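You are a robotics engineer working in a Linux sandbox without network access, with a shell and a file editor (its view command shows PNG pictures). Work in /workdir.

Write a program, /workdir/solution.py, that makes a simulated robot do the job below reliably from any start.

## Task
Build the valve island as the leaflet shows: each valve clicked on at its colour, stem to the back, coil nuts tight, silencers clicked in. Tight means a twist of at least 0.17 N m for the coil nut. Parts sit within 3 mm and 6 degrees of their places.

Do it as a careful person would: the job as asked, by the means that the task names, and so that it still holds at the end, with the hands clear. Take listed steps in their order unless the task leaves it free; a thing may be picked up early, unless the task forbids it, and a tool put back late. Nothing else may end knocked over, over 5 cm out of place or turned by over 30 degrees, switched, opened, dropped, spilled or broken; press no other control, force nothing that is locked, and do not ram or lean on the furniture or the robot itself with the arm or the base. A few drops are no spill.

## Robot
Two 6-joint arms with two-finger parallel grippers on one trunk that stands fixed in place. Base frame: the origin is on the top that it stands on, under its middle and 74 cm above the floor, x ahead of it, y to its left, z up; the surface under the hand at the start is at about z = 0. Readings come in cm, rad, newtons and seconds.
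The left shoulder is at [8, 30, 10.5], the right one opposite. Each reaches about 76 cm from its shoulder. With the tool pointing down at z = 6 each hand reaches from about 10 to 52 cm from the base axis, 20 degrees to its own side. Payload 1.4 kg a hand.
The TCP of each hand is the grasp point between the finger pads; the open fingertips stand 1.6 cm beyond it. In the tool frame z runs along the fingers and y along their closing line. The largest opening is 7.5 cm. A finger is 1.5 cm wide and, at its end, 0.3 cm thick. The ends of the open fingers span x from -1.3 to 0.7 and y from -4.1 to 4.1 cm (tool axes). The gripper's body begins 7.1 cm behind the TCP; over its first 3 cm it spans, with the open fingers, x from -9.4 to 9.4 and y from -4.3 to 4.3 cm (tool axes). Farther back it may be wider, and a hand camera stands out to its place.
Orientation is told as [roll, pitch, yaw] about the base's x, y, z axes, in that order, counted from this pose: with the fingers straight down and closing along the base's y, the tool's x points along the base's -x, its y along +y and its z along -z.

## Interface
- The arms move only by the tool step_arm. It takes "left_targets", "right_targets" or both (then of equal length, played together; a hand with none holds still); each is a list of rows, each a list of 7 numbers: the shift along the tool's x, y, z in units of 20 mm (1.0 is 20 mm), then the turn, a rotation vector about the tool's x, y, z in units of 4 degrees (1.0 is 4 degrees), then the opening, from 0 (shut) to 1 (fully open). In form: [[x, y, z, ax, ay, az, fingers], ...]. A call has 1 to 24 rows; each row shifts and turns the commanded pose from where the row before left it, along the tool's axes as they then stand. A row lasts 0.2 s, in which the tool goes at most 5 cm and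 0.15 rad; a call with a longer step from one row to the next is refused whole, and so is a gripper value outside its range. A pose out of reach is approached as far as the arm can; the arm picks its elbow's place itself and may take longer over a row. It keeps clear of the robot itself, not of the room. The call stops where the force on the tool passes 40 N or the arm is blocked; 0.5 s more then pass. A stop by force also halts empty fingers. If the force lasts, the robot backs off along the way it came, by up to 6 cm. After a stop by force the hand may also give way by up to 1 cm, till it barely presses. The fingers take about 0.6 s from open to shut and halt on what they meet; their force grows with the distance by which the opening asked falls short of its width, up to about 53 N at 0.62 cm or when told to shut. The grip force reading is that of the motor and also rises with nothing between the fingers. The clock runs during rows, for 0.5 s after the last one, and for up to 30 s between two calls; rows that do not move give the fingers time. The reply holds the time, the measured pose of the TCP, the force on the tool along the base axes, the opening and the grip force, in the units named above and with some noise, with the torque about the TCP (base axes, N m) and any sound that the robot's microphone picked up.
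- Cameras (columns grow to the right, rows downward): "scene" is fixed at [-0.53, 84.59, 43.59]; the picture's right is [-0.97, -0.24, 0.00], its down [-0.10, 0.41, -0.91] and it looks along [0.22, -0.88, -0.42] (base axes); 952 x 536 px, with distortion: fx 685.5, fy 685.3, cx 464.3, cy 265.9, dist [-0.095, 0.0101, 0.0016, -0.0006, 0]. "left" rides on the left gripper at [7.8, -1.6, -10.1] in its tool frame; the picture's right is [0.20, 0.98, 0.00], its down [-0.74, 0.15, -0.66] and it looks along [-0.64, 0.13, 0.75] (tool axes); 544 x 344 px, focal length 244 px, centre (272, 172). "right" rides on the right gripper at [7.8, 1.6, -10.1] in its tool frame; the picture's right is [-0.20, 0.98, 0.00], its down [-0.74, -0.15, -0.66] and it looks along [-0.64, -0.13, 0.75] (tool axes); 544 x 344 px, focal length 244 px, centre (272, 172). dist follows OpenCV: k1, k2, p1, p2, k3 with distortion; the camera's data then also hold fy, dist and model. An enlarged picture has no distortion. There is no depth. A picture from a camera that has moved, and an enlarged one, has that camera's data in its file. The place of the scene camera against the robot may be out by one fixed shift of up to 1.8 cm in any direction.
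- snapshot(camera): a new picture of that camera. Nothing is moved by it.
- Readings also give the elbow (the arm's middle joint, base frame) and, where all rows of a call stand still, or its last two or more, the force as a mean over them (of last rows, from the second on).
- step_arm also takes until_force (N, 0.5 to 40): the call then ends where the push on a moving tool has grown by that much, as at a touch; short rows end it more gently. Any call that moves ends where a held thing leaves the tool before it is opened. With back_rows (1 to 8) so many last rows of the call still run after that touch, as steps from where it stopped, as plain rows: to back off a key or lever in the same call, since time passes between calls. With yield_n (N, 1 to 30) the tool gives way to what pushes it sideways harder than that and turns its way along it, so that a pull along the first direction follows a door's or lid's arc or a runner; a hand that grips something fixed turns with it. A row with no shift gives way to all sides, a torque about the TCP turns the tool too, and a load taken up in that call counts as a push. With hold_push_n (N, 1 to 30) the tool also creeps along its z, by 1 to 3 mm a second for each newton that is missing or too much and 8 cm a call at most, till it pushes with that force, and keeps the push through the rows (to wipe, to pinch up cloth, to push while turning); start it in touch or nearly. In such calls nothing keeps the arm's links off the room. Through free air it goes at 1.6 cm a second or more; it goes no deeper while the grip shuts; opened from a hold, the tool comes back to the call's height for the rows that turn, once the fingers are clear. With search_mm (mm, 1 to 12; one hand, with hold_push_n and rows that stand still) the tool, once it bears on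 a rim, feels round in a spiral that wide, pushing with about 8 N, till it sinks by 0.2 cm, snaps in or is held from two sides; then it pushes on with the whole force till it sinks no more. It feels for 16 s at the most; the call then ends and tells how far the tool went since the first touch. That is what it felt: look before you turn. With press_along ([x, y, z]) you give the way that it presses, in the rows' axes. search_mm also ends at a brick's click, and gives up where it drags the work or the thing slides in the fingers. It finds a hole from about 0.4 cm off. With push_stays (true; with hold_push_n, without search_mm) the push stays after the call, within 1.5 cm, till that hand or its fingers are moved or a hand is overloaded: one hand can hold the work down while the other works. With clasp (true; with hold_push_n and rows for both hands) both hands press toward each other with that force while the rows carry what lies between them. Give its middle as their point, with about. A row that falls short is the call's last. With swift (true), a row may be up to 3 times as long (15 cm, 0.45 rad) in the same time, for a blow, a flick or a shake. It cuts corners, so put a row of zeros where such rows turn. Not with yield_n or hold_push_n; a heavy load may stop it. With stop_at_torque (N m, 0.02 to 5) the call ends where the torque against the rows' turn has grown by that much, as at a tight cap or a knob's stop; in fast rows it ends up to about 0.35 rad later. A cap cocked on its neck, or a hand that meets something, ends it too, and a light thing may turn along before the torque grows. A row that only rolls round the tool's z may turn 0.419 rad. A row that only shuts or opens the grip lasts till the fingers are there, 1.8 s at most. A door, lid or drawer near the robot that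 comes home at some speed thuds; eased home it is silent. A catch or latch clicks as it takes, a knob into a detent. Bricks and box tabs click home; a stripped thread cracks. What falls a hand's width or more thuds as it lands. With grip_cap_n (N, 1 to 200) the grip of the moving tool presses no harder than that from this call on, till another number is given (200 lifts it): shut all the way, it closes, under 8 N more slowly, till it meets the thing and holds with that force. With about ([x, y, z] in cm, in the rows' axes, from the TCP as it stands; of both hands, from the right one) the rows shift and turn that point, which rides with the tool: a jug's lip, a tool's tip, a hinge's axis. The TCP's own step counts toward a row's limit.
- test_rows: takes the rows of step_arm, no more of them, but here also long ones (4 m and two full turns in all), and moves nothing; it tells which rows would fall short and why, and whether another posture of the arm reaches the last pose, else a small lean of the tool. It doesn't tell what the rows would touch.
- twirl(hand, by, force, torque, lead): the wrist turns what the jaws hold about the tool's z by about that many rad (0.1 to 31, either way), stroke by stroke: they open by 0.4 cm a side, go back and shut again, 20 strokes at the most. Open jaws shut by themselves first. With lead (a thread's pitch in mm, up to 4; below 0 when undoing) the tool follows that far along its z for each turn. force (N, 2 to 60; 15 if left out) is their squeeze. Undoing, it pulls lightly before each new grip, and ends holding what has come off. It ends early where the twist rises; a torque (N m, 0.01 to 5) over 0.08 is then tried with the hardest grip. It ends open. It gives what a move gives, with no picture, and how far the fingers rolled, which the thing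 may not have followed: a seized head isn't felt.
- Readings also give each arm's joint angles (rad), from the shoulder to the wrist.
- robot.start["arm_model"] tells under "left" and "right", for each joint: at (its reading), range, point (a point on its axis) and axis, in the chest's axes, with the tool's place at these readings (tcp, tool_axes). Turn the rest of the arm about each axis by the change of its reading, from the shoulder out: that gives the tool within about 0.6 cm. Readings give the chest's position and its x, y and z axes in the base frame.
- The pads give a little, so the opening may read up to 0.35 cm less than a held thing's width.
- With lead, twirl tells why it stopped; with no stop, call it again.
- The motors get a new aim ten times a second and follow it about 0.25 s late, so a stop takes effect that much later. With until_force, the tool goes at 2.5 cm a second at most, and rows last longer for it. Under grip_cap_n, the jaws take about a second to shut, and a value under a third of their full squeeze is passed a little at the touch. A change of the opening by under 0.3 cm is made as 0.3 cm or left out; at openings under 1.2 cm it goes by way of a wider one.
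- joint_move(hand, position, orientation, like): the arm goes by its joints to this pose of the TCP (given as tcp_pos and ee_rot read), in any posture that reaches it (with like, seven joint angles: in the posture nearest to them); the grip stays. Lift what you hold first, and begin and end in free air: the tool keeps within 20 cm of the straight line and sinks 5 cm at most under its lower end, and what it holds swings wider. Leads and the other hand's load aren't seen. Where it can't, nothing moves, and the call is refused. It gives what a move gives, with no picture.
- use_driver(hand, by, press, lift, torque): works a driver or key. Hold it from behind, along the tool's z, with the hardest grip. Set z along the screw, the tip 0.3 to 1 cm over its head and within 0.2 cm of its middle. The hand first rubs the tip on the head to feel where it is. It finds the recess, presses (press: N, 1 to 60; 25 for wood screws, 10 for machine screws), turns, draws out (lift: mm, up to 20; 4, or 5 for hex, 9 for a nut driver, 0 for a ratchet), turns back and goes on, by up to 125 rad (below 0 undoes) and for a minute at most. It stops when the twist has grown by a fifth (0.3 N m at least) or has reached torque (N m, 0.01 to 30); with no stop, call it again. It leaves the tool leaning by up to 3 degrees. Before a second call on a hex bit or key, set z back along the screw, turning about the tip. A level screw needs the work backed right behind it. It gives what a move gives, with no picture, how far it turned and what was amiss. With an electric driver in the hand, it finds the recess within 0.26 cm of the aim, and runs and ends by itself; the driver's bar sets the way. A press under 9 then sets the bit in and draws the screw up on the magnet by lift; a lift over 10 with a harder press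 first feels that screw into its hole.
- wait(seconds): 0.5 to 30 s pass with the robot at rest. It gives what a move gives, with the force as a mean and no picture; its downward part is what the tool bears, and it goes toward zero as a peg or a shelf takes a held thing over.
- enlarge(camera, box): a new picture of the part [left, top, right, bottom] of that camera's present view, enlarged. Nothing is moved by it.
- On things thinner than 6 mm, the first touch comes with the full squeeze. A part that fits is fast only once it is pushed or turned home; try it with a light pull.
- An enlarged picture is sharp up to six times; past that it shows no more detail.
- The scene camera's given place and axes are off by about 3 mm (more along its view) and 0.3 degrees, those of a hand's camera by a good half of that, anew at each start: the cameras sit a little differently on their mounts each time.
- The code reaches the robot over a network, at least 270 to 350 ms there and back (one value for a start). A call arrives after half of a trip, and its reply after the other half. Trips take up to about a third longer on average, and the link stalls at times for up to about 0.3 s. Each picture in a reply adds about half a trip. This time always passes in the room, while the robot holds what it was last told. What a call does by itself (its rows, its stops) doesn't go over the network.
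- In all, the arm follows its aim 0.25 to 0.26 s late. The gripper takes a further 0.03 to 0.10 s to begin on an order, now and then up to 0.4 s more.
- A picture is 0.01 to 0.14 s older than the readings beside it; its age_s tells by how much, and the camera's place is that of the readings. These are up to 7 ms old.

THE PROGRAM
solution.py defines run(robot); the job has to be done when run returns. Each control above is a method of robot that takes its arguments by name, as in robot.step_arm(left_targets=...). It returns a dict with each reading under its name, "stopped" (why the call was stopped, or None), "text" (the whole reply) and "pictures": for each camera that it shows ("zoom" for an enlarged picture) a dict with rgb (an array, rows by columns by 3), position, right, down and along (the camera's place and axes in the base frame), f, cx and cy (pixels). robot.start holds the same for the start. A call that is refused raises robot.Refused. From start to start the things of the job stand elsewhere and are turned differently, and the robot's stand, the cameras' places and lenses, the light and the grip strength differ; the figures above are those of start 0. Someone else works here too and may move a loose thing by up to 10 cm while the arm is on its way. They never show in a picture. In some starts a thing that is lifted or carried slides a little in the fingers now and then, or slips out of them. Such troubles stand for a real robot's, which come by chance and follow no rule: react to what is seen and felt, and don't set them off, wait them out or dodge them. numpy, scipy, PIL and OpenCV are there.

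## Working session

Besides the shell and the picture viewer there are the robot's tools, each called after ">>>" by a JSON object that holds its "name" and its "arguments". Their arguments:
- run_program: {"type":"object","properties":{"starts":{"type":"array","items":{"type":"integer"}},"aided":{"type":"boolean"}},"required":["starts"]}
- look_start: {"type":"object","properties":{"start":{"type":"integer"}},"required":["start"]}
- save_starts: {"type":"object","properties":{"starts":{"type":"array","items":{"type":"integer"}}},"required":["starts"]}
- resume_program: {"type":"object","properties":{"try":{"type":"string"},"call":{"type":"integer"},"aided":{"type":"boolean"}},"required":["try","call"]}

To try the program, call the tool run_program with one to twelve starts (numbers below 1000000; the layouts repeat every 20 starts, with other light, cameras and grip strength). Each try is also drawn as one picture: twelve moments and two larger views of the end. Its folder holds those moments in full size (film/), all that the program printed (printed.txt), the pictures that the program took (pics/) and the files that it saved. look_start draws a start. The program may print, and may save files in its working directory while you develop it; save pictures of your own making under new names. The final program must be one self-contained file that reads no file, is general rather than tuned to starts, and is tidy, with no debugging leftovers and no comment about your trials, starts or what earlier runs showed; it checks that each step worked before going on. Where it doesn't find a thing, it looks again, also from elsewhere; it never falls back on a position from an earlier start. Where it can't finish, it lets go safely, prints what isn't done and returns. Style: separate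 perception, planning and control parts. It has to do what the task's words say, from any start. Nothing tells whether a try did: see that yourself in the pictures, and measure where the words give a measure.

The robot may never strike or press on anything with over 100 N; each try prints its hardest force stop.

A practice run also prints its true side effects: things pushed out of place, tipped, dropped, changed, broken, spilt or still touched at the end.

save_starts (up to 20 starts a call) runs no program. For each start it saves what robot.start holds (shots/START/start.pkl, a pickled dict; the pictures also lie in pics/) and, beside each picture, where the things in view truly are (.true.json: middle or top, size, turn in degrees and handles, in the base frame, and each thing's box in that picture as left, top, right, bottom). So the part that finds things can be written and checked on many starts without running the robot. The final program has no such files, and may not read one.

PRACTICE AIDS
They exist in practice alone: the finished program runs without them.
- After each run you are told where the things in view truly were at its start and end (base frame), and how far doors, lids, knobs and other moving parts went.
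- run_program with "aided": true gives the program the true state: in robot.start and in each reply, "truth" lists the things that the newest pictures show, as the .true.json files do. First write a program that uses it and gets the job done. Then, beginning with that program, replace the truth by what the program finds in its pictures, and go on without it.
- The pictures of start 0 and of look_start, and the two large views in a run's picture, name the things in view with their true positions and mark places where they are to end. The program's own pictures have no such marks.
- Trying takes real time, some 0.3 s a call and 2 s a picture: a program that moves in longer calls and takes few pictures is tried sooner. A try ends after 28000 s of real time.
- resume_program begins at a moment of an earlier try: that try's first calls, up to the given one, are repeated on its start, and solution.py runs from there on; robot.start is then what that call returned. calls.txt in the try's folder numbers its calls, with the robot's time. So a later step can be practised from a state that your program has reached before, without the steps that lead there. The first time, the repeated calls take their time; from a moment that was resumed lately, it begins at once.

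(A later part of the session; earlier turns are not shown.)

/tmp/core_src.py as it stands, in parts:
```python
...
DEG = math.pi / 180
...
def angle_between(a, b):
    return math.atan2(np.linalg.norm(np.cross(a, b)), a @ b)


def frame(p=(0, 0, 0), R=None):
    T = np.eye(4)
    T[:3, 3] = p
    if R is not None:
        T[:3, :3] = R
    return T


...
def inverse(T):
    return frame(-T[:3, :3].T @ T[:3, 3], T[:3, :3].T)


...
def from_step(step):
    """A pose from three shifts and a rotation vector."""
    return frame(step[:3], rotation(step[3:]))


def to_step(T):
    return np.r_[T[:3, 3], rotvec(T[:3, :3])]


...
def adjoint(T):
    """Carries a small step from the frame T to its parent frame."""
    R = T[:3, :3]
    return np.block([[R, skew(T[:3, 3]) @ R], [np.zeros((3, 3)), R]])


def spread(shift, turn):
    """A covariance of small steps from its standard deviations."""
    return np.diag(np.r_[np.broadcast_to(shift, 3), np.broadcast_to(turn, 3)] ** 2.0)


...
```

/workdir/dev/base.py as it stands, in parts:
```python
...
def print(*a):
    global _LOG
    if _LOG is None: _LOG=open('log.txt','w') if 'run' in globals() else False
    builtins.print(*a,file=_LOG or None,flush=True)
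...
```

View /workdir/start0/pics/000_scene.png

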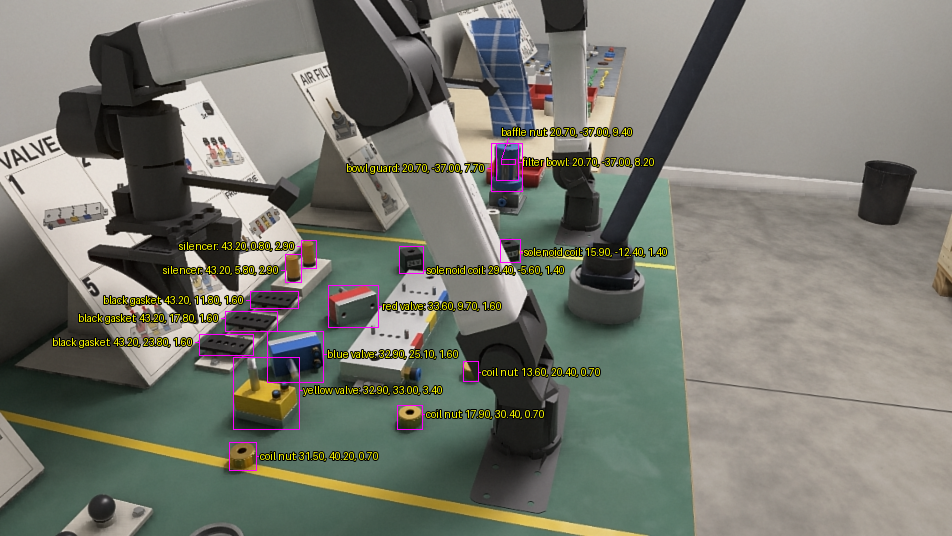

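```bash
cd /workdir; head -c 5000 layouts.txt; ls runs/004_start0 runs/005_start4 | head -120; cat dev/s1.py
```

```text
--- start 0
   baffle nut [20.7, -37.0, 9.4] [3.0, 3.0, 1.6] -90.0 0 
   black gasket [43.2, 11.8, 1.6] [3.0, 5.6, 0.4] -90.0 0 
   black gasket [43.2, 17.8, 1.6] [3.0, 5.6, 0.4] -90.0 0 
   black gasket [43.2, 23.8, 1.6] [3.0, 5.6, 0.4] -90.0 0 
   blue valve [32.9, 25.1, 1.6] [3.2, 5.6, 6.7] 129.0 90 
   bowl guard [20.7, -37.0, 7.7] [5.8, 5.8, 7.8] -90.0 0 
   coil nut [13.6, 20.4, 0.7] [2.4, 2.4, 1.3] -145.0 0 
   coil nut [17.9, 30.4, 0.7] [2.4, 2.4, 1.3] 109.0 0 
   coil nut [31.5, 40.2, 0.7] [2.4, 2.4, 1.3] -71.0 0 
   filter bowl [20.7, -37.0, 8.2] [4.4, 4.4, 7.6] -90.0 0 
   red valve [33.6, 9.7, 1.6] [3.2, 5.6, 6.7] -39.0 90 
   silencer [43.2, 0.8, 2.9] [1.9, 1.9, 5.0] -90.0 0 
   silencer [43.2, 5.8, 2.9] [1.9, 1.9, 5.0] -90.0 0 
   solenoid coil [15.9, -12.4, 1.4] [2.8, 2.8, 2.8] -139.0 0 
   solenoid coil [29.4, -5.6, 1.4] [2.8, 2.8, 2.8] -143.0 0 
   yellow valve [32.9, 33.0, 3.4] [3.2, 5.6, 6.7] -93.0 0 
--- start 1
   air filter leaflet [47.6, -34.0, 13.3] [42.0, 19.3, 26.5] -90.0 0 
   black gasket [43.2, 16.8, 1.6] [3.0, 5.6, 0.4] -90.0 0 
   black gasket [43.2, 22.8, 1.6] [3.0, 5.6, 0.4] -90.0 0 
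   black gasket [43.3, 28.5, 1.6] [3.0, 5.6, 0.4] -88.0 0 
   blue valve [33.7, 19.5, 1.6] [3.2, 5.6, 6.7] 50.0 90 
   bowl guard [20.7, -32.0, 7.7] [5.8, 5.8, 7.8] -90.0 0 
   coil nut [12.7, 37.1, 0.7] [2.4, 2.4, 1.3] -101.0 0 
   coil nut [19.2, 45.3, 0.7] [2.4, 2.4, 1.3] 67.0 0 
   coil nut [31.8, 42.7, 0.7] [2.4, 2.4, 1.3] 66.0 0 
   filter bowl [20.7, -32.0, 8.2] [4.4, 4.4, 7.6] -90.0 0 
   red valve [33.2, 10.2, 3.4] [3.2, 5.6, 6.7] -89.0 0 
   silencer [39.3, 5.3, 0.9] [1.9, 1.9, 5.0] -106.0 91 
   silencer [43.2, 10.8, 2.9] [1.9, 1.9, 5.0] -90.0 0 
   solenoid coil [20.7, 3.6, 1.4] [2.8, 2.8, 2.8] -113.0 0 
   solenoid coil [23.4, -1.2, 1.4] [2.8, 2.8, 2.8] -88.0 0 
   yellow valve [31.0, 34.4, 1.6] [3.2, 5.6, 6.7] -100.0 90 
--- start 2
   air filter leaflet [52.6, -39.0, 13.3] [42.0, 19.3, 26.5] -90.0 0 
   baffle nut [25.7, -37.0, 9.4] [3.0, 3.0, 1.6] -90.0 0 
   black gasket [48.2, 11.8, 1.6] [3.0, 5.6, 0.4] -90.0 0 
   black gasket [48.2, 17.8, 1.6] [3.0, 5.6, 0.4] -90.0 0 
   black gasket [48.2, 23.8, 1.6] [3.0, 5.6, 0.4] -90.0 0 
   blue valve [41.6, 19.6, 1.6] [3.2, 5.6, 6.7] 62.0 90 
   coil nut [19.6, 20.4, 0.7] [2.4, 2.4, 1.3] 33.0 0 
   coil nut [28.5, 31.4, 0.7] [2.4, 2.4, 1.3] -95.0 0 
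   coil nut [32.7, 36.0, 0.7] [2.4, 2.4, 1.3] -151.0 0 
   red valve [37.6, 11.9, 3.4] [3.2, 5.6, 6.7] -87.0 0 
   silencer [37.6, 3.4, 0.9] [1.9, 1.9, 5.0] -90.0 91 
   silencer [43.8, 1.6, 0.9] [1.9, 1.9, 5.0] -120.0 91 
   solenoid coil [25.2, -6.9, 1.4] [2.8, 2.8, 2.8] -29.0 0 
   solenoid coil [35.1, -9.3, 1.4] [2.8, 2.8, 2.8] 121.0 0 
   solenoid coil [36.9, -2.4, 1.4] [2.8, 2.8, 2.8] -87.0 0 
   yellow valve [39.2, 26.3, 3.4] [3.2, 5.6, 6.7] -90.0 0 
--- start 3
   baffle nut [20.7, -47.0, 9.4] [3.0, 3.0, 1.6] -90.0 0 
   black gasket [43.2, 7.8, 1.6] [3.0, 5.6, 0.4] -90.0 0 
   black gasket [43.2, 13.8, 1.6] [3.0, 5.6, 0.4] -90.0 0 
   blue valve [31.8, 9.1, 3.4] [3.2, 5.6, 6.7] -91.0 0 
   coil nut [23.8, 23.6, 0.7] [2.4, 2.4, 1.3] 18.0 0 
   coil nut [37.9, 24.1, 0.7] [2.4, 2.4, 1.3] -161.0 0 
   new element [20.7, -34.0, 1.7] [2.5, 2.5, 3.4] -90.0 0 
   red valve [33.2, 0.8, 1.6] [3.2, 5.6, 6.7] -166.0 90 
   silencer [43.2, -4.2, 2.9] [1.9, 1.9, 5.0] -90.0 0 
   silencer [44.2, -15.5, 0.9] [1.9, 1.9, 5.0] -2.0 91 
   solenoid coil [10.4, -14.3, 1.4] [2.8, 2.8, 2.8] -166.0 0 
   solenoid coil [35.5, -11.8, 1.4] [2.8, 2.8, 2.8] 154.0 0 
   solenoid coil [40.0, -21.1, 1.4] [2.8, 2.8, 2.8] 147.0 0 
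   valve ball [38.7, 41.0, 2.1] [2.2, 2.2, 2.2] -90.0 0 
   valve ball [38.7, 45.4, 2.1] [2.2, 2.2, 2.2] -90.0 0 
   yellow valve [33.7, 16.6, 1.6] [3.2, 5.6, 6.7] -175.0 90 
--- start 4
   black gasket [48.2, -3.2, 1.6] [3.0, 5.6, 0.4] -90.0 0 
   black gasket [48.2, 2.8, 1.6] [3.0, 5.6, 0.4] -90.0 0 
   black gasket [48.2, 8.8, 1.6] [3.0, 5.6, 0.4] -90.0 0 
   blue valve [38.9, 4.5, 3.4] [3.2, 5.6, 6.7] -88.0 0 
   coil nut [28.4, 18.7, 0.7] [2.4, 2.4, 1.3] -129.0 0 
   coil nut [34.0, 13.5, 0.7] [2.4, 2.4, 1.3] -25.0 0 
   coil nut [43.9, 28.0, 0.7] [2.4, 2.4, 1.3] 165.0 0 
   red valve [38.4, -4.1, 1.6] [3.2, 5.6, 6.7] -153.0 90 
   silencer [48.2, -9.2, 2.9] [1.9, 1.9, 5.0] -90.0 0 
   silencer [49.1, -22.2, 0.9] [1.9, 1.9, 5.0] 90.0 91 
   solenoid coil [20.8, -19.3, 1.4] [2.8, 2.8, 2.8] -161.0 0 
   solenoid coil [32.8, -20.3, 1.4] [2.8, 2.8, 2.8] 30.0 0 
   solenoid coil [42.1, -26.4, 1.4] [2.8, 2.8, 2.8] 125.0 0 
   valve ball [43.7, 36.0, 2.1] [2.2, 2.2, 2.2] -90.0 0 
   valve ball [43.7, 40.4, 2.1] [2.2, 2.2, 2.2] -90.0 0 
   yellow valve [40.3, 11.3, 3.4] [3.2, 5.6, 6.7] -63.0 0 
--- start 5
   black gasket [43.2, -8.2, 1.6] [3.0, 5.6, 0.4] -90.0 0 
   black gasket [43.2, -2.2, 1.6] [3.0, 5.6, 0.4] -90.0 0 
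   black gasket [43.2, 3.8, 1.6] [3.0, 5.6, 0.4] -90.0 0 
   blue valve [33.4, 3.1, 1.6] [3.2, 5.6, 6.7] -151.0 90 
   coil nut [2.9, 16.5, 0.7] [2.4, 2.4, 1.3] -3.0 0 
   cruns/004_start0:
L0.pkl
L0.png
La0.pkl
La0.png
La1.pkl
La1.png
La2.pkl
La2.png
La3.pkl
La3.png
M0.pkl
M0.png
M1.pkl
M1.png
M2.pkl
M2.png
M3.pkl
M3.png
M4.pkl
M4.png
N0.pkl
N0.png
N1.pkl
N1.png
N2.pkl
N2.png
S0.pkl
S0.png
S1.pkl
S1.png
S2.pkl
S2.png
S3.pkl
S3.png
S4.pkl
S4.png
S5.pkl
S5.png
calls.txt
film
film.png
pics
printed.txt
solution.py

runs/005_start4:
O_coil0.pkl
O_coil0.png
O_nut0.pkl
O_nut0.png
O_silencer0.pkl
O_silencer0.png
O_silencer1.pkl
O_silencer1.png
O_valve0.pkl
O_valve0.png
O_valve1.pkl
O_valve1.png
S0.pkl
S0.png
SM.pkl
SM.png
SM0.pkl
SM0.png
SM1.pkl
SM1.png
SM2.pkl
SM2.png
calls.txt
film
film.png
pics
printed.txt
solution.py
from lib import *
from base import Kin
d=pickle.load(open('../shots/4/start.pkl','rb'));K=Kin(d['arm_model']['left'])
TC=inverse(rpose(d,'left'))@rcam(d['pictures']['left']);print(TC)
v=View(d['pictures']['left'])
U,V=np.meshgrid(np.arange(0,544,4)+2,np.arange(0,344,4)+2)
dep,_=cast(hand_bodies(np.eye(4),0),TC[:3,3],v.rays(np.c_[U.ravel(),V.ravel()])@TC[:3,:3].T)
free=cv2.erode(np.isinf(dep).reshape(U.shape).astype(np.uint8),np.ones((9,9)),borderValue=0)>0
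G=np.array([(x,y,0.) for x in np.arange(0,58,2) for y in np.arange(-8,54,2) if np.hypot(x-6,y-30)>9 and np.hypot(x,y)>7])
skin=np.vstack([moved(T,s.corners) for s,T in hand_bodies(np.eye(4),0)]+[TC[:3,3]+[[0,0,0],[2,0,0],[2,0,-2],[1,0,1]]])
rng=np.random.default_rng(0);Q=[];S=[]
while len(Q)<5000:
    q=np.round([rng.uniform(-.6,1.35),rng.uniform(-.7,.5),rng.uniform(.6,2),rng.uniform(1.0,1.45),rng.uniform(.8,2.3),rng.uniform(-1.95,1.95)],1)
    if q[3]>1.45: continue
    T=frame(*K.fk(q));P=moved(T,skin)
    if P[:,2].min()<16 or P[:,0].max()>42 or P[:,1].min()<-8 or np.hypot(*P[:,:2].T).min()<13 or np.hypot(*(P[:,:2]-[6,30]).T).min()<13: continue
    C=T@TC;g=moved(inverse(C),G);px=v.project(g);ok=(g[:,2]>1)&v.inside(px,1)
    ok[ok]=free[(px[ok,1]/4).astype(int),(px[ok,0]/4).astype(int)]
    dist=np.linalg.norm(g,axis=1);cos=C[2,3]/dist
    Q.append(q);S.append(ok*np.minimum(1,cos**2*36/dist))
Q,S=np.array(Q),np.array(S)
def val(ch):
    s=np.sort(S[ch],0);return (np.sqrt(s[-1])+.5*np.sqrt(s[-2])).mean()
ch=list(range(6))
for it in range(4):
    for k in range(len(ch)):
        o=np.sort(S[ch[:k]+ch[k+1:]],0);a=np.maximum(S,o[-1]);b=np.maximum(np.minimum(S,o[-1]),o[-2])
        ch[k]=int(np.argmax((np.sqrt(a)+.5*np.sqrt(b)-(a<.1)).mean(1)))
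ch=sorted(ch,key=lambda c:(Q[c][5]>0,Q[c][0]))
for c in ch: T=frame(*K.fk(Q[c]));print(Q[c].tolist(),T[:3,3],(T@TC)[:3,3],(T@TC)[:3,2])
best=S[ch].max(0);cnt=(S[ch]>.1).sum(0);m={tuple(g[:2]):(b,c) for g,b,c in zip(G,best,cnt)}
for x in np.arange(56,-1,-4): print('%2d'%x,''.join('%d'%min(9,10*m[x,y][0]) if (x,y) in m else ' ' for y in np.arange(52,-9,-2)),'  ',''.join('%d'%m[x,y][1] if (x,y) in m else ' ' for y in np.arange(52,-9,-2)))
```

```bash
cd /workdir; cat dev/mont.py; python dev/mont.py v/a.png 3 runs/005_start4 O_coil0 O_nut0 O_silencer0 O_silencer1 O_valve0 O_valve1 S0 SM SM0; ls runs/005_start6
```

```text
import sys,cv2,numpy as np
# usage: mont.py out cols dir names...
out,cols,d=sys.argv[1],int(sys.argv[2]),sys.argv[3]
ims=[]
for n in sys.argv[4:]:
    im=cv2.imread(f'{d}/{n}.png' if not n.endswith(('.png','.jpg')) else f'{d}/{n}')
    if im is None: print('missing',n); continue
    im=im.copy(); cv2.putText(im,n[-24:],(3,14),0,0.5,(255,0,255),1); ims.append(im)
H=max(i.shape[0] for i in ims);W=max(i.shape[1] for i in ims)
ims=[cv2.copyMakeBorder(i,0,H-i.shape[0],0,W-i.shape[1],cv2.BORDER_CONSTANT) for i in ims]
while len(ims)%cols: ims.append(np.zeros_like(ims[0]))
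cv2.imwrite(out,np.vstack([np.hstack(ims[i:i+cols]) for i in range(0,len(ims),cols)]))
O_coil0.pkl
O_coil0.png
O_nut0.pkl
O_nut0.png
O_silencer1.pkl
O_silencer1.png
O_valve0.pkl
O_valve0.png
O_valve1.pkl
O_valve1.png
S0.pkl
S0.png
SM.pkl
SM.png
SM0.pkl
SM0.png
SM1.pkl
SM1.png
SM2.pkl
SM2.png
calls.txt
film
film.png
pics
printed.txt
solution.py
```

View /workdir/v/a.png

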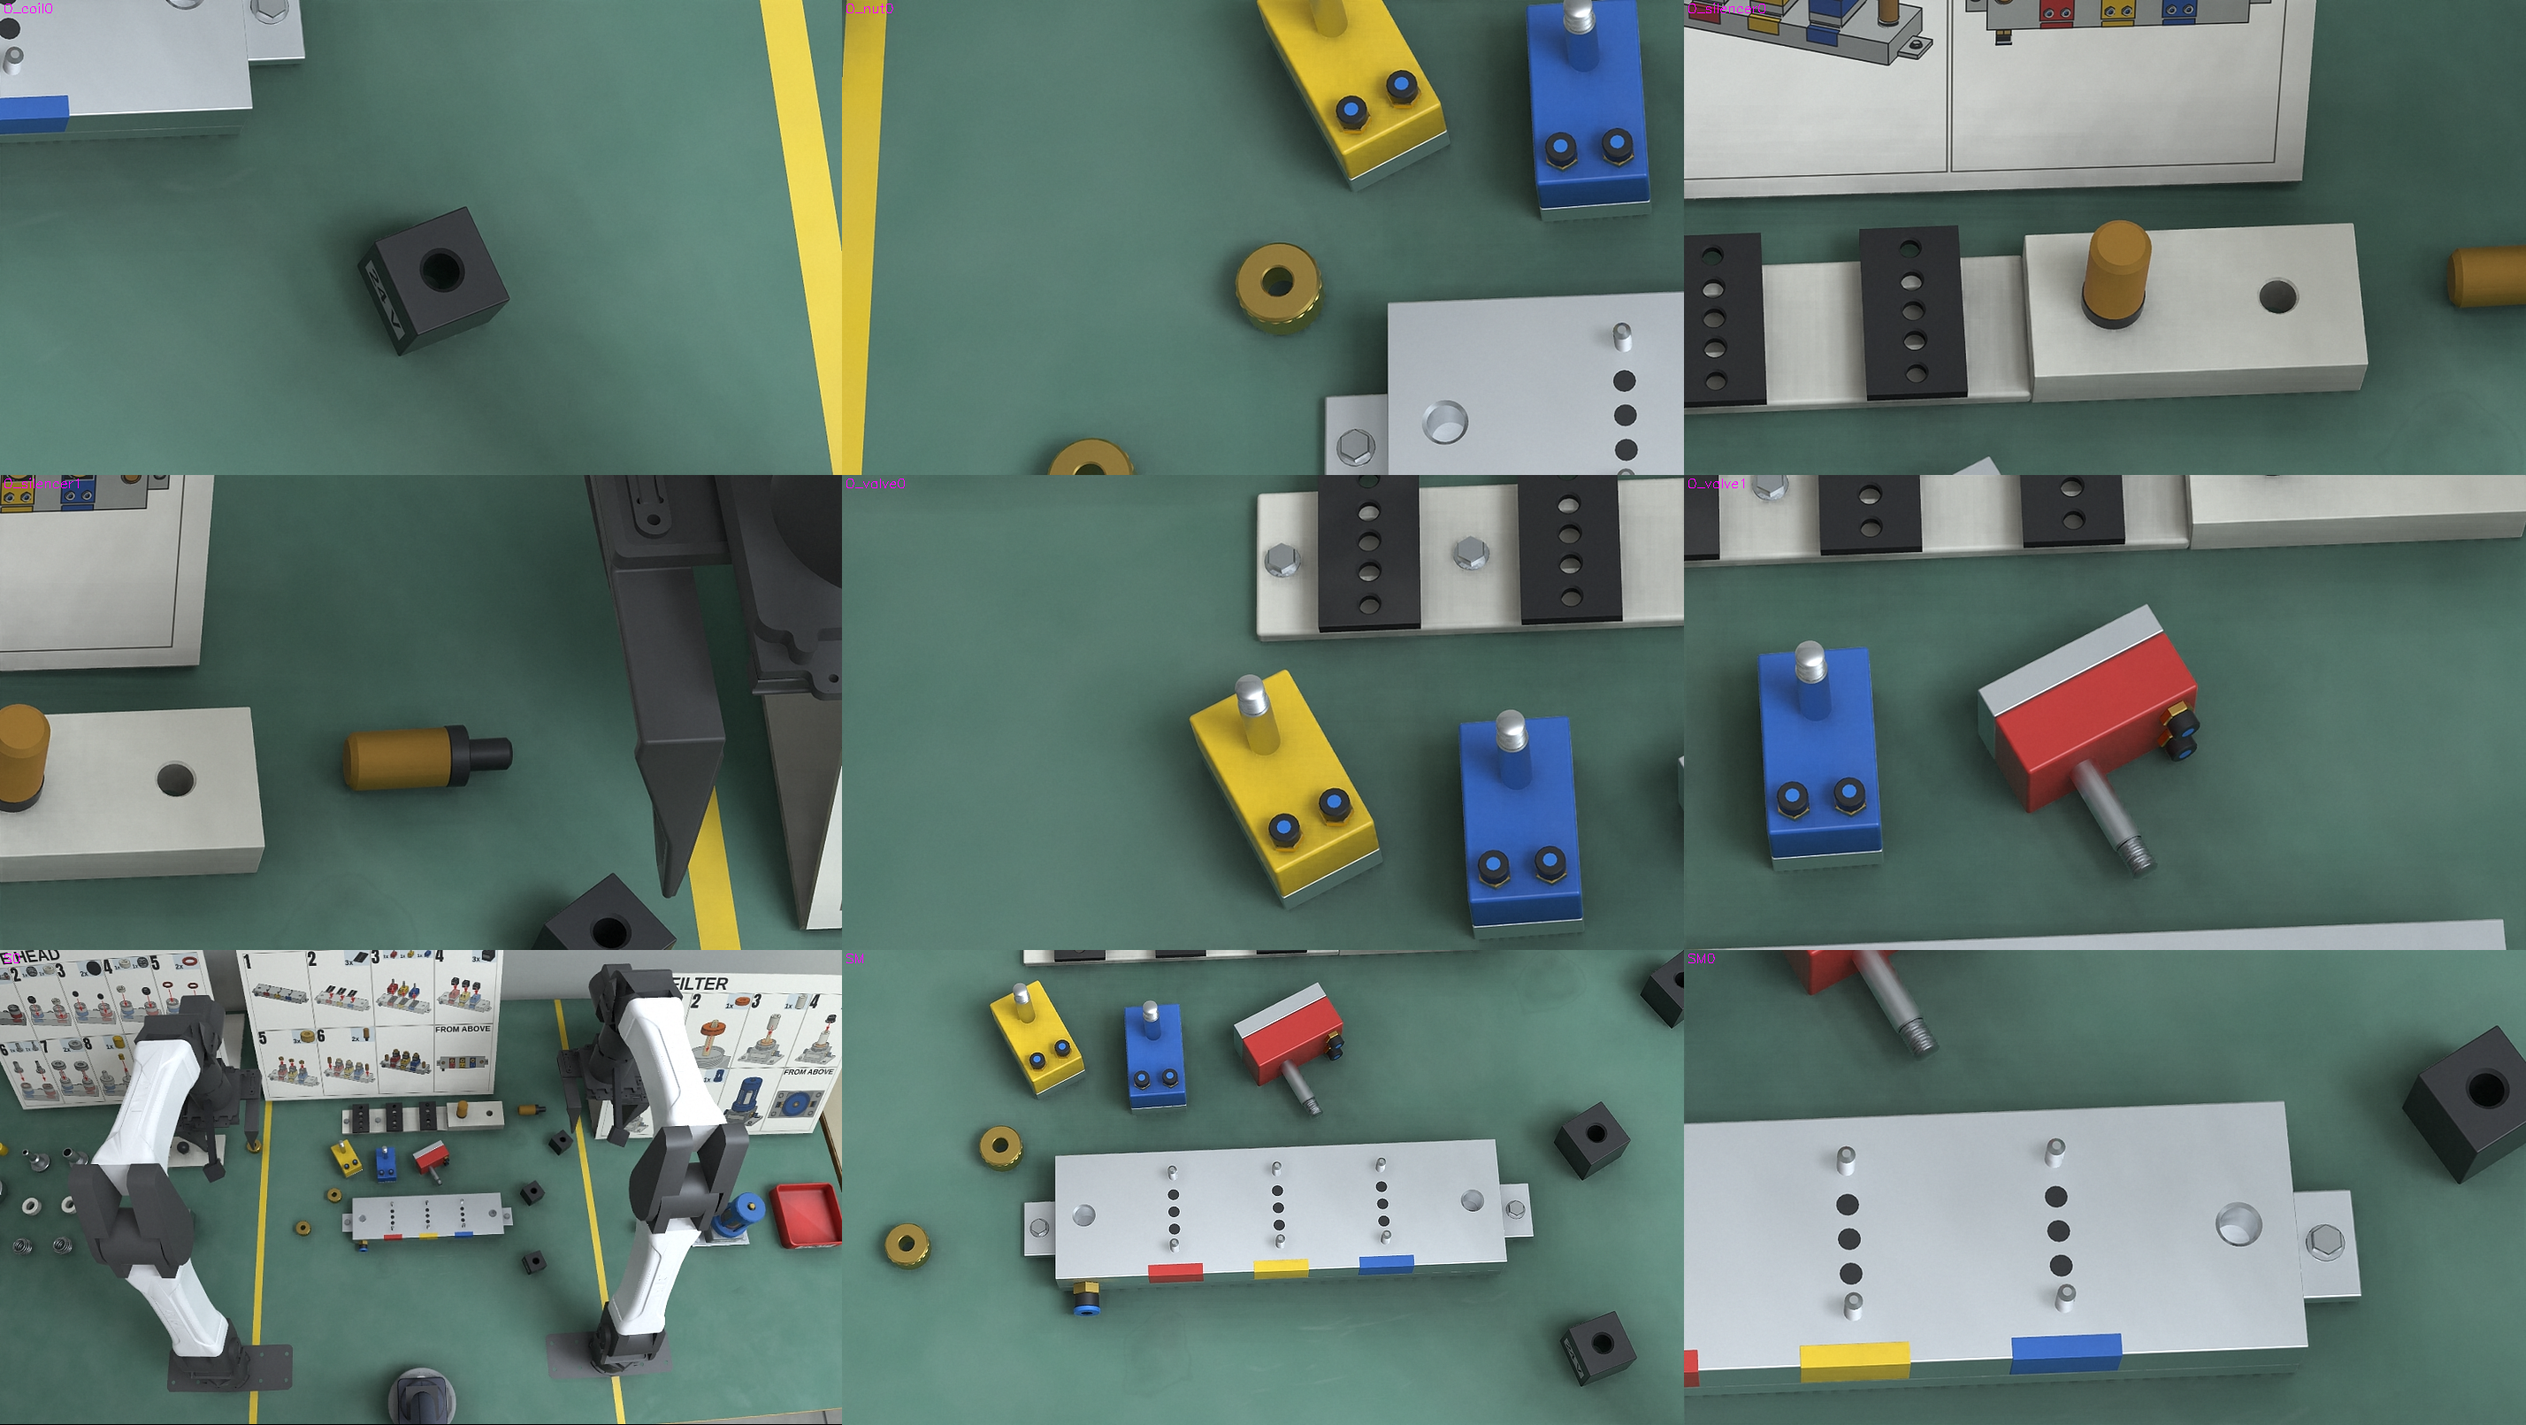

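```bash
cd /workdir/dev; cat > t.py <<'E'
from lib import *
for s in (0,4,11):
  d=pickle.load(open(f'../shots/{s}/start.pkl','rb'))
  if s==0: print(d.keys())
  for h in ('left','right')[:2 if s==0 else 1]:
    m=d['arm_model'][h]
    print(s,h,{k:np.round(v,4).tolist() for k,v in m.items()})
  print(d['chest position'],d['chest axes'])
E
python t.py; cat ../runs/009_start4/calls.txt | head -8 | cut -c1-200; python - <<'E'
import pickle
d=pickle.load(open('/workdir/runs/005_start4/SM.pkl','rb'));print(d['r']['text']);print(d['r'].keys()); print({k:v for k,v in d['pic'].items() if k!='rgb'}); print(d['truth'][:2])
E
```

```text
dict_keys(['stopped', 'text', 'time_s', 'left_tcp_pos', 'left_ee_rot', 'left_ft_force', 'left_torque', 'left_width', 'left_grasp_force', 'left_joint angles', 'left_elbow', 'right_tcp_pos', 'right_ee_rot', 'right_ft_force', 'right_torque', 'right_width', 'right_grasp_force', 'right_joint angles', 'right_elbow', 'chest position', 'chest axes', 'pictures', 'arm_model'])
1 1.9 s step_arm
2 4.0 s step_arm
3 5.6 s step_arm
4 7.5 s step_arm
5 9.1 s step_arm
6 10.8 s step_arm
7 12.4 s step_arm
8 14.1 s step_arm
time_s: 0.0
left_tcp_pos: [39.71, 29.47, 11.02]
left_ee_rot: [-0.011, 0.01, 0.007]
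left_ft_force: [-0.7, -0.3, -0.4]
left_torque: [-0.05, 0.01, 0.0]
left_width: 7.5
left_grasp_force: 0.1
left_joint angles: [0.009, 0.436, 0.0, 1.351, 1.365, 1.56, 0.014]
left_elbow: [19.21, 29.89, 34.39]
right_tcp_pos: [39.77, -29.45, 13.01]
right_ee_rot: [0.012, -0.006, -0.003]
right_ft_force: [1.1, -0.3, -0.5]
right_torque: [0.02, 0.02, 0.02]
right_width: 7.5
right_grasp_force: 0.1
right_joint angles: [0.009, 0.428, 0.0, 1.281, 1.426, 1.559, 0.012]
right_elbow: [19.0, -29.89, 34.51]
chest position: [0.01, 0.01, 10.5]
chest axes: [[1.0, 0.0, 0.0], [0.0, 1.0, 0.0], [0.0, 0.0, 1.0]]
dict_keys(['stopped', 'text', 'time_s', 'left_tcp_pos', 'left_ee_rot', 'left_ft_force', 'left_torque', 'left_width', 'left_grasp_force', 'left_joint angles', 'left_elbow', 'right_tcp_pos', 'right_ee_rot', 'right_ft_force', 'right_torque', 'right_width', 'right_grasp_force', 'right_joint angles', 'right_elbow', 'chest position', 'chest axes', 'truth', 'arm_model'])
{'position': array([-0.68,  1.26, 93.76]), 'right': array([-0.0353, -0.9994,  0.    ]), 'down': array([-0.9367,  0.0331, -0.3486]), 'along': array([ 0.3483, -0.0123, -0.9373]), 'f': 1950.0, 'cx': 436.4, 'cy': 188.7, 'age_s': 0.066}
[{'name': 'black gasket', 'centre': [48.2, 8.8, 1.6], 'size': [3.0, 5.6, 0.4], 'yaw': -90.0, 'tilt': 0, 'foot_top_z': [1.4, 1.8]}, {'name': 'solenoid coil', 'centre': [20.8, -19.3, 1.4], 'size': [2.8, 2.8, 2.8], 'yaw': -161.0, 'tilt': 0, 'foot_top_z': [0.0, 2.8]}]Traceback (most recent call last):
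  File "/workdir/dev/t.py", line 7, in <module>
    print(s,h,{k:np.round(v,4).tolist() for k,v in m.items()})
                 ~~~~~~~~^^^^^
    return _wrapfunc(a, 'round', decimals=decimals, out=out)
    return _wrapit(obj, method, *args, **kwds)
    result = getattr(arr, method)(*args, **kwds)
numpy._core._exceptions._UFuncOutputCastingError: Cannot cast ufunc 'multiply' output from dtype('float64') to dtype('bool') with casting rule 'same_kind'
```

```bash
cd /workdir/dev; cat > t.py <<'E'
from lib import *
for s in (0,11):
  d=pickle.load(open(f'../shots/{s}/start.pkl','rb'))
  for h in ('left','right')[:2 if s==0 else 1]:
    m=d['arm_model'][h]
    print(s,h,m)
E
python t.py; grep -h "" ../runs/009_start4/log.txt | tail -12 | cut -c1-260
```

```text
0 left {'at': [0.00838, 0.44104, 0.0, 1.3165, 1.39783, 1.5598, 0.01361], 'range': [[-2.58309, 3.01942], [-1.53589, 2.05949], [0.0, 0.0], [0.03491, 3.05433], [-1.53589, 1.53589], [0.03491, 3.10669], [-2.05949, 2.05949]], 'point': [[6.0, 30.0, -4.09], [8.0, 29.98, 0.0], [8.0, 29.98, 0.0], [19.27, 29.89, 23.88], [44.45, 29.68, 25.23], [48.3, 29.65, 17.77], [44.3, 29.64, 14.3]], 'axis': [[0.0, 0.0, -1.0], [0.0083, 1.0, 0.0], [0.0, 0.0, 0.0], [0.0083, 1.0, 0.0], [0.0083, 1.0, 0.0], [0.9999, -0.0083, -0.0137], [0.0138, 0.0109, 0.9998]], 'slides': [False, False, False, False, False, False, False], 'tcp': [39.72, 29.48, 1.26], 'tool_axes': [[-0.9999, -0.0052, 0.0138], [-0.0053, 0.9999, -0.0108], [-0.0138, -0.0109, -0.9998]]}
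0 right {'at': [0.0089, 0.08133, 0.0, 1.74358, 1.32942, 1.55823, 0.01361], 'range': [[-2.58309, 3.01942], [-1.53589, 2.05949], [0.0, 0.0], [0.03491, 3.05433], [-1.53589, 1.53589], [0.03491, 3.10669], [-2.05949, 2.05949]], 'point': [[6.0, -30.0, -4.09], [8.0, -29.98, 0.0], [8.0, -29.98, 0.0], [10.15, -29.96, 26.32], [35.37, -29.74, 25.96], [39.22, -29.7, 18.51], [35.23, -29.7, 15.04]], 'axis': [[0.0, 0.0, 1.0], [-0.0089, 1.0, 0.0], [0.0, 0.0, 0.0], [-0.0089, 1.0, 0.0], [-0.0089, 1.0, 0.0], [-0.9999, -0.0089, 0.0127], [-0.0128, 0.0125, -0.9998]], 'slides': [False, False, False, False, False, False, False], 'tcp': [30.66, -29.51, 1.99], 'tool_axes': [[-0.9999, 0.0046, 0.0129], [0.0048, 0.9999, 0.0124], [-0.0128, 0.0125, -0.9998]]}
11 left {'at': [0.00855, 0.4386, 0.0, 1.33081, 1.38265, 1.55771, 0.01536], 'range': [[-2.58309, 3.01942], [-1.53589, 2.05949], [0.0, 0.0], [0.03491, 3.05433], [-1.53589, 1.53589], [0.03491, 3.10669], [-2.05949, 2.05949]], 'point': [[6.0, 30.0, -4.09], [8.0, 29.98, 0.0], [8.0, 29.98, 0.0], [19.21, 29.88, 23.91], [44.41, 29.67, 24.96], [48.28, 29.64, 17.52], [44.3, 29.63, 14.03]], 'axis': [[0.0, 0.0, -1.0], [0.0085, 1.0, 0.0], [0.0, 0.0, 0.0], [0.0085, 1.0, 0.0], [0.0085, 1.0, 0.0], [0.9999, -0.0085, -0.0104], [0.0105, 0.0131, 0.9999]], 'slides': [False, False, False, False, False, False, False], 'tcp': [39.76, 29.43, 0.98], 'tool_axes': [[-0.9999, -0.0068, 0.0106], [-0.0069, 0.9999, -0.013], [-0.0105, -0.0131, -0.9999]]}
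right_joint angles: [0.009, 0.428, 0.0, 1.283, 1.426, 1.559, 0.012]
right_elbow: [19.0, -29.89, 34.51]
left joints allow a turn about the tool's z of: [3.142, -1.047]
chest position: [0.01, 0.01, 10.5]
chest axes: [[1.0, 0.0, 0.0], [0.0, 1.0, 0.0], [0.0, 0.0, 1.0]]
stopped in row 9 (left hand): the force on the tool changed by as much as was asked; the commanded pose now lies on the row's line, as far along as the tool got
uf [20.07, 7.97, 1.72] [-0.007, -0.012, 0.004] lag [0 0 0 0 0 0] [0.5, -0.5, 2.5] [-0.02, -0.02, 0.01] stopped in row 9 (left hand): the force on the tool changed by as much as was asked; the commanded pose now lies on the row's line, as far along as the tool 
w [20.02, 8.04, 1.73] [-0.003, -0.009, 0.003] lag [ 0 -1  2 -5  0  1] [-1.25, 1.08, -0.35] [0.0, -0.04, 0.06] None
go [20.07  7.97  5.72] [-0.007 -0.012  0.004] t=65.7 left p=[20.14, 7.91, 5.02] rot=[0.001, -0.005, 0.002] F=[0.0, 0.1, -1.3] T=[-0.03, -0.01, -0.01] w=0.37 g=0.1 stop=None []
up [19.86, 8.25, 5.09] [0.017, 0.007, 0.002] lag [  0 -23  -5  -3  -1   2] [0.16, 0.05, -1.48] [-0.04, -0.04, 0.0] None
go [20.07  7.97  3.72] [-0.007 -0.012  0.004] t=68.8 left p=[20.05, 7.92, 4.13] rot=[-0.003, -0.009, 0.002] F=[-0.5, -0.2, 1.5] T=[0.05, 0.03, 0.01] w=0.37 g=0.1 stop=None []
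dn [20.14, 7.86, 4.12] [-0.005, -0.012, 0.004] lag [ -1  -1  18 -19  -1  -1] [0.25, -0.23, 1.46] [0.03, 0.02, 0.0] None
```

```bash
cd /workdir; cat > src/f_kinematics.py <<'E'


# ======================================================================================
# Kinematics of the arms, and their calibration against the manifold
# ======================================================================================

HANDS = ("left", "right")
TOOL_DOWN = np.diag([-1.0, 1.0, -1.0])
STIFFNESS = np.array([80.0, 80.0, 80.0, 10.0, 10.0, 10.0])


def about(axis, angles):
    """Rotations about one of the three axes, for an array of angles."""
    i, j = (axis + 1) % 3, (axis + 2) % 3
    R = np.zeros((*np.shape(angles), 3, 3))
    R[..., axis, axis] = 1
    R[..., i, i] = R[..., j, j] = np.cos(angles)
    R[..., j, i] = np.sin(angles)
    R[..., i, j] = -R[..., j, i]
    return R


def read_pose(reply, hand):
    roll, pitch, yaw = reply[hand + "_ee_rot"]
    return frame(reply[hand + "_tcp_pos"], about(2, yaw) @ about(1, pitch) @ about(0, roll) @ TOOL_DOWN)


def read_camera(picture):
    u, _, v = np.linalg.svd(np.c_[picture["right"], picture["down"], picture["along"]])
    return frame(picture["position"], u @ v)


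class Chain:
    """An arm with a waist, three pitch joints and a wrist whose two axes meet. Works on arrays of postures."""

    def __init__(self, model, chest):
        used = [i for i, (low, high) in enumerate(model["range"]) if high > low]
        at, points, axes, self.limits = (np.array(model[k], float)[used] for k in ("at", "point", "axis", "range"))
        self.signs = np.sign([axes[0, 2], 1, 1, 1, axes[4, 0], axes[5, 2]])
        self.base = (points[0] + chest) * (1, 1, 0)
        wrist = points[5] + axes[5] * ((points[4] - points[5]) @ axes[5])
        upper, fore = points[2] - points[1], points[3] - points[2]
        self.shoulder = np.array([np.hypot(*(points[1] - points[0])[:2]), points[1, 2] + chest[2]])
        self.lengths = [np.linalg.norm(link) for link in (upper, fore, wrist - points[3])]
        self.crook = angle_between(upper, fore) - at[2]
        self.tool = np.array(model["tool_axes"]) @ (model["tcp"] - wrist)

    def joints(self, q):
        """Where the shoulder, the elbow, the forearm's end and the wrist are."""
        slopes = np.cumsum(q[..., 1:4], axis=-1) + (0, self.crook, 0)
        links = np.stack([np.sin(slopes), np.cos(slopes)], axis=-1) * np.array(self.lengths)[:, None]
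        planar = self.shoulder + np.cumsum(np.concatenate([0 * links[..., :1, :], links], axis=-2), axis=-2)
        waist = self.signs[0] * q[..., :1]
        return self.base + np.stack([planar[..., 0] * np.cos(waist), planar[..., 0] * np.sin(waist), planar[..., 1]], -1)

    def wrist_axes(self, q):
        return about(2, self.signs[0] * q[..., 0]) @ about(1, q[..., 1:4].sum(-1) - math.pi)

    def forward(self, q):
        T = np.zeros((*q.shape[:-1], 4, 4))
        T[..., :3, :3] = (self.wrist_axes(q) @ about(0, self.signs[4] * (q[..., 4] - math.pi / 2))
                          @ about(2, self.signs[5] * q[..., 5]) @ TOOL_DOWN)
        T[..., :3, 3] = self.joints(q)[..., 3, :] + T[..., :3, :3] @ self.tool
        T[..., 3, 3] = 1
        return T

    def backward(self, T):
        """The postures for tool poses, whatever the joints' limits."""
        wrist = T[..., :3, 3] - T[..., :3, :3] @ self.tool - self.base
        waist = np.arctan2(wrist[..., 1], wrist[..., 0])
        R = about(2, -waist) @ T[..., :3, :3] @ TOOL_DOWN
        pitch = np.arctan2(R[..., 0, 2], R[..., 2, 2]) + math.pi
        lean, roll = -np.arcsin(np.clip(R[..., 1, 2], -1, 1)), np.arctan2(R[..., 1, 0], R[..., 1, 1])
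        upper, fore, drop = self.lengths
        out = np.hypot(wrist[..., 0], wrist[..., 1]) - drop * np.sin(pitch) - self.shoulder[0]
        up = wrist[..., 2] - drop * np.cos(pitch) - self.shoulder[1]
        bend = np.arccos(np.clip((out ** 2 + up ** 2 - upper ** 2 - fore ** 2) / (2 * upper * fore), -1, 1))
        shoulder = np.arctan2(out, up) - np.arctan2(fore * np.sin(bend), upper + fore * np.cos(bend))
        elbow = bend - self.crook
        return self.signs * np.stack([waist, shoulder, elbow, pitch - shoulder - elbow, lean, roll], -1) + (
            0, 0, 0, 0, math.pi / 2, 0)

    def margin(self, q):
        """How far postures are from the nearest limit of a joint, or from a stretched elbow."""
        return np.minimum(np.minimum(q - self.limits[:, 0], self.limits[:, 1] - q).min(-1), q[..., 2] - 0.55)

    def wind_up(self, q, force, point):
        """How far the joints' aims must lead for the tool to press with a force (N) at a point of its own."""
        poses = self.forward(q + 1e-5 * np.eye(7, 6))
        places = poses[:, :3, :3] @ point + poses[:, :3, 3]
        return (places[:6] - places[6]) / 1e-5 @ force / 100 / STIFFNESS


class Calibration:
    """Where the tools and their cameras truly are for given readings; learnt from sights of the manifold.

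    The state holds the manifold's place and turn, then for each arm six joint offsets, a shift and
    a small step of the camera on its mount.
    """

    RESIDUE = spread(0.07, 0.25 * DEG)

    def __init__(self, start):
        self.chains = {h: Chain(start["arm_model"][h], np.array(start["chest position"])) for h in HANDS}
        self.mounts = {h: inverse(read_pose(start, h)) @ read_camera(start["pictures"][h]) for h in HANDS}
        self.rest = {h: self.chains[h].backward(read_pose(start, h)) for h in HANDS}
        arm = np.r_[np.array([1, 1, 1.5, 3.5, 3, 1.5]) * DEG, [0.35] * 3, [0.15] * 3, [0.2 * DEG] * 3]
        self.state, self.covariance = np.zeros(33), np.diag(np.r_[30, 30, 0.3, arm, arm] ** 2)

    def _terms(self, hand, state=None):
        terms = (self.state if state is None else state)[3 + 15 * HANDS.index(hand):][:15]
        rest = self.chains[hand].forward(self.rest[hand] + np.outer((0, 1), terms[:6]))[:, :3, 3]
        return terms[:6], terms[6:9] + rest[0] - rest[1], terms[9:]

    def manifold(self, state=None):
        x, y, turn = (self.state if state is None else state)[:3]
        return frame((x, y, 0), about(2, turn))

    def tool(self, hand, q, state=None):
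        offsets, shift, _ = self._terms(hand, state)
        T = self.chains[hand].forward(q + offsets)
        T[..., :3, 3] += shift
        return T

    def mount(self, hand, state=None):
        return self.mounts[hand] @ from_step(self._terms(hand, state)[2])

    def camera(self, hand, q, state=None):
        return self.tool(hand, q, state) @ self.mount(hand, state)

    def posture(self, hand, T):
        """The readings at which the tool truly is at the given poses."""
        offsets, shift, _ = self._terms(hand)
        T = np.array(T)
        T[..., :3, 3] -= shift
        return self.chains[hand].backward(T) - offsets

    def expect(self, hand, q, state=None):
        """The manifold's pose in the camera, its change with the state, and the noise of that model."""
        state = self.state if state is None else state
        seen = [inverse(self.camera(hand, q, x)) @ self.manifold(x) for x in state + 1e-5 * np.eye(34, 33, -1)]
        slope = np.array([to_step(inverse(seen[0]) @ T) for T in seen[1:]]).T / 1e-5
        lever = adjoint(inverse(self.manifold(state)) @ self.tool(hand, q, state))
        return seen[0], slope, lever @ self.RESIDUE @ lever.T

    def doubt(self, hand, q):
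        """Covariance of a small step of the manifold, as that camera would see it."""
        _, slope, noise = self.expect(hand, q)
        return slope @ self.covariance @ slope.T + noise

    def learn(self, hand, q, seen, covariance):
        """Takes in the manifold's pose as one camera saw it."""
        state = self.state
        for _ in range(3):
            expected, slope, noise = self.expect(hand, q, state)
            gain = self.covariance @ slope.T @ np.linalg.inv(slope @ self.covariance @ slope.T + noise + covariance)
            state = self.state + gain @ (to_step(inverse(expected) @ seen) + slope @ (state - self.state))
        self.state = state
        self.covariance = self.covariance - gain @ slope @ self.covariance
        self.covariance = (self.covariance + self.covariance.T) / 2
E
cd dev; cat > t.py <<'E'
from lib import *
from base import Kin
res=pickle.load(open('k1.pkl','rb'))
for run in sorted({r['run'] for r in res}):
  d=pickle.load(open('../shots/4/start.pkl','rb'))
  cal=Calibration(d);cal.state[:2]=29,-2
  for h in HANDS:
    ch=cal.chains[h];S=[r for r in res if r['run']==run and r['h']==h and r['qual']>.7]
    print(ch.lengths,ch.crook,ch.tool,ch.shoulder,ch.base)
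    Q=np.array([r['q'] for r in S]);T=np.array([r['T'] for r in S])
    print('ik-q',np.abs(ch.backward(T)-Q).max(0),'roundtrip',np.abs(ch.forward(ch.backward(T))-T).max())
    E=[]
    for r in S:
        q=ch.backward(r['T']);seen=inverse(r['C'])@r['pose']
        Ct=cal.manifold()@inverse(seen);e=to_step(inverse(cal.tool(h,q))@Ct@inverse(cal.mount(h)));E.append(np.r_[e[:3],e[3:]/DEG])
        cal.learn(h,q,seen,r['cov'])
    E=np.array(E);print(run,h,'pred err first',E[:3].round(2).tolist(),'rms later',np.sqrt((E[6:]**2).mean(0)))
    o,s,c=cal._terms(h);print(o/DEG,s,c,cal.state[:3])
    print(np.abs(inverse(S[0]['T'])@S[0]['C']-cal.mounts[h]).max())
E
python t.py
```

```text
[np.float64(26.40455453136826), np.float64(25.227314561799876), np.float64(7.397662067687522)] -0.23960091994231747 [ 4.397 -0.002 16.633] [ 2.  10.5] [ 6.01 30.01  0.  ]
ik-q [0.002 0.003 0.003 0.003 0.002 0.003] roundtrip 1.5987211554602254e-14
006_start24 left pred err first [[0.12, -1.07, 0.58, 0.28, -4.61, 0.24], [0.08, -0.02, 0.09, -0.13, 0.1, 0.04], [-0.14, 0.0, 0.09, -0.26, -0.2, -0.07]] rms later [0.071 0.082 0.054 0.168 0.296 0.182]
[ 0.007  0.205  0.247 -3.519  2.726 -0.041] [-1.386 -0.779  0.012] [-0.039 -0.108  0.084 -0.003  0.     0.   ] [29.336 -2.234  0.005]
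0.07509658146064635
[np.float64(26.398314340124067), np.float64(25.230158540920822), np.float64(7.401142382479263)] -0.24012351197004733 [ 4.399  0.002 16.627] [ 2.  10.5] [  6.01 -29.99   0.  ]
ik-q [0.003 0.003 0.004 0.004 0.002 0.002] roundtrip 1.509903313490213e-14
006_start24 right pred err first [[-1.15, -1.79, 0.6, 5.73, 2.08, -0.69], [0.05, 0.06, -0.01, 0.29, 0.19, -0.07], [-0.06, -0.09, 0.04, 0.03, 0.04, 0.16]] rms later [0.096 0.089 0.099 0.409 0.502 0.204]
[ 0.197  0.048  1.439  4.533  1.85  -0.158] [ 2.409  0.442 -0.3  ] [ 0.027  0.107  0.029 -0.001 -0.003 -0.003] [29.254 -2.185  0.002]
0.038590362345480855
[np.float64(26.40455453136826), np.float64(25.227314561799876), np.float64(7.397662067687522)] -0.23960091994231747 [ 4.397 -0.002 16.633] [ 2.  10.5] [ 6.01 30.01  0.  ]
ik-q [0.002 0.003 0.004 0.003 0.002 0.002] roundtrip 1.5987211554602254e-14
006_start4 left pred err first [[0.3, -1.14, 0.28, 0.27, -4.62, 0.59], [0.05, -0.04, 0.04, -0.17, 0.19, 0.04], [-0.12, 0.02, 0.08, -0.24, -0.23, -0.08]] rms later [0.097 0.087 0.062 0.162 0.301 0.185]
[-0.013  0.177  0.361 -3.67   2.782 -0.385] [-1.402 -0.833  0.11 ] [-0.111 -0.041 -0.256 -0.002 -0.     0.001] [29.38  -2.292  0.005]
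0.04307732671411202
[np.float64(26.398314340124067), np.float64(25.230158540920822), np.float64(7.401142382479263)] -0.24012351197004733 [ 4.399  0.002 16.627] [ 2.  10.5] [  6.01 -29.99   0.  ]
ik-q [0.002 0.003 0.004 0.002 0.002 0.002] roundtrip 1.509903313490213e-14
006_start4 right pred err first [[-1.29, -1.92, 0.45, 5.92, 1.87, -0.54], [0.06, 0.05, 0.04, 0.36, -0.1, -0.13], [-0.04, -0.06, 0.09, 0.02, -0.02, 0.17]] rms later [0.11  0.109 0.102 0.243 0.468 0.229]
[ 0.166  0.118  1.172  4.709  1.977 -0.072] [ 2.377  0.433 -0.32 ] [ 0.002  0.193  0.061 -0.004 -0.004 -0.003] [29.306 -2.188  0.002]
0.017327475370379375
```

```bash
cd /workdir/dev; python k2.py
```

```text
006_start24 left 30 0 rms [0.064 0.059 0.049] [0.129 0.235 0.155] 
   dq [ 0.545  0.147  0.292 -3.588  3.032 -0.11 ] tool [-0.117 -0.001  0.11 ] world [-1.504 -0.794] 0.63 c 
006_start24 left 30 1 rms [0.064 0.052 0.05 ] [0.116 0.192 0.153] 
   dq [ 0.454 -0.672  0.738 -3.391  3.01  -0.17 ] tool [-0.091  0.003  0.293] world [-1.466 -0.926] 0.61 c [-0.     0.06  -0.081  0.65   0.925  1.8  ]
   mean tau [ 0.     7.764  5.26   0.21   0.009 -0.001] [0.    1.644 0.225 0.231 0.096 0.003]
006_start24 right 29 0 rms [0.08  0.094 0.079] [0.283 0.372 0.174] 
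   dq [-0.587  0.092  1.725  4.108  2.287 -0.396] tool [-0.15  -0.001  0.069] world [1.658 0.451] 0.82 c 
006_start24 right 29 1 rms [0.081 0.08  0.079] [0.294 0.288 0.167] 
   dq [-0.627  0.119  0.312  4.687  2.258 -0.455] tool [-0.13  -0.004  0.367] world [1.618 0.45 ] 0.8 c [0.    0.009 0.115 0.867 1.219 3.887]
   mean tau [ 0.     7.086  5.221  0.161  0.023 -0.   ] [0.    1.554 0.182 0.185 0.118 0.004]
006_start4 left 30 0 rms [0.067 0.058 0.051] [0.141 0.241 0.157] 
   dq [ 0.544  0.181  0.248 -3.62   3.043 -0.53 ] tool [ 0.052 -0.128 -0.254] world [-1.547 -0.856] 0.65 c 
006_start4 left 30 1 rms [0.068 0.05  0.052] [0.136 0.175 0.154] 
   dq [ 0.446 -0.669  0.554 -3.346  3.017 -0.599] tool [ 0.082 -0.123 -0.027] world [-1.515 -0.992] 0.62 c [ 0.     0.063 -0.073  0.767  1.156  2.163]
   mean tau [ 0.     7.779  5.26   0.209  0.009 -0.001] [0.    1.646 0.226 0.232 0.096 0.003]
006_start4 right 27 0 rms [0.09  0.108 0.093] [0.16  0.39  0.212] 
   dq [-0.545  0.017  1.71   4.048  2.583 -0.182] tool [-0.246 -0.073 -0.003] world [1.591 0.436] 0.79 c 
006_start4 right 27 1 rms [0.093 0.096 0.094] [0.156 0.328 0.205] 
   dq [-0.59   0.085 -0.492  4.547  2.559 -0.262] tool [-0.229 -0.083  0.247] world [1.524 0.42 ] 0.75 c [-0.     0.014  0.27   0.747  0.74   1.928]
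   mean tau [ 0.     7.112  5.219  0.16   0.03  -0.   ] [0.    1.443 0.169 0.173 0.114 0.004]
```

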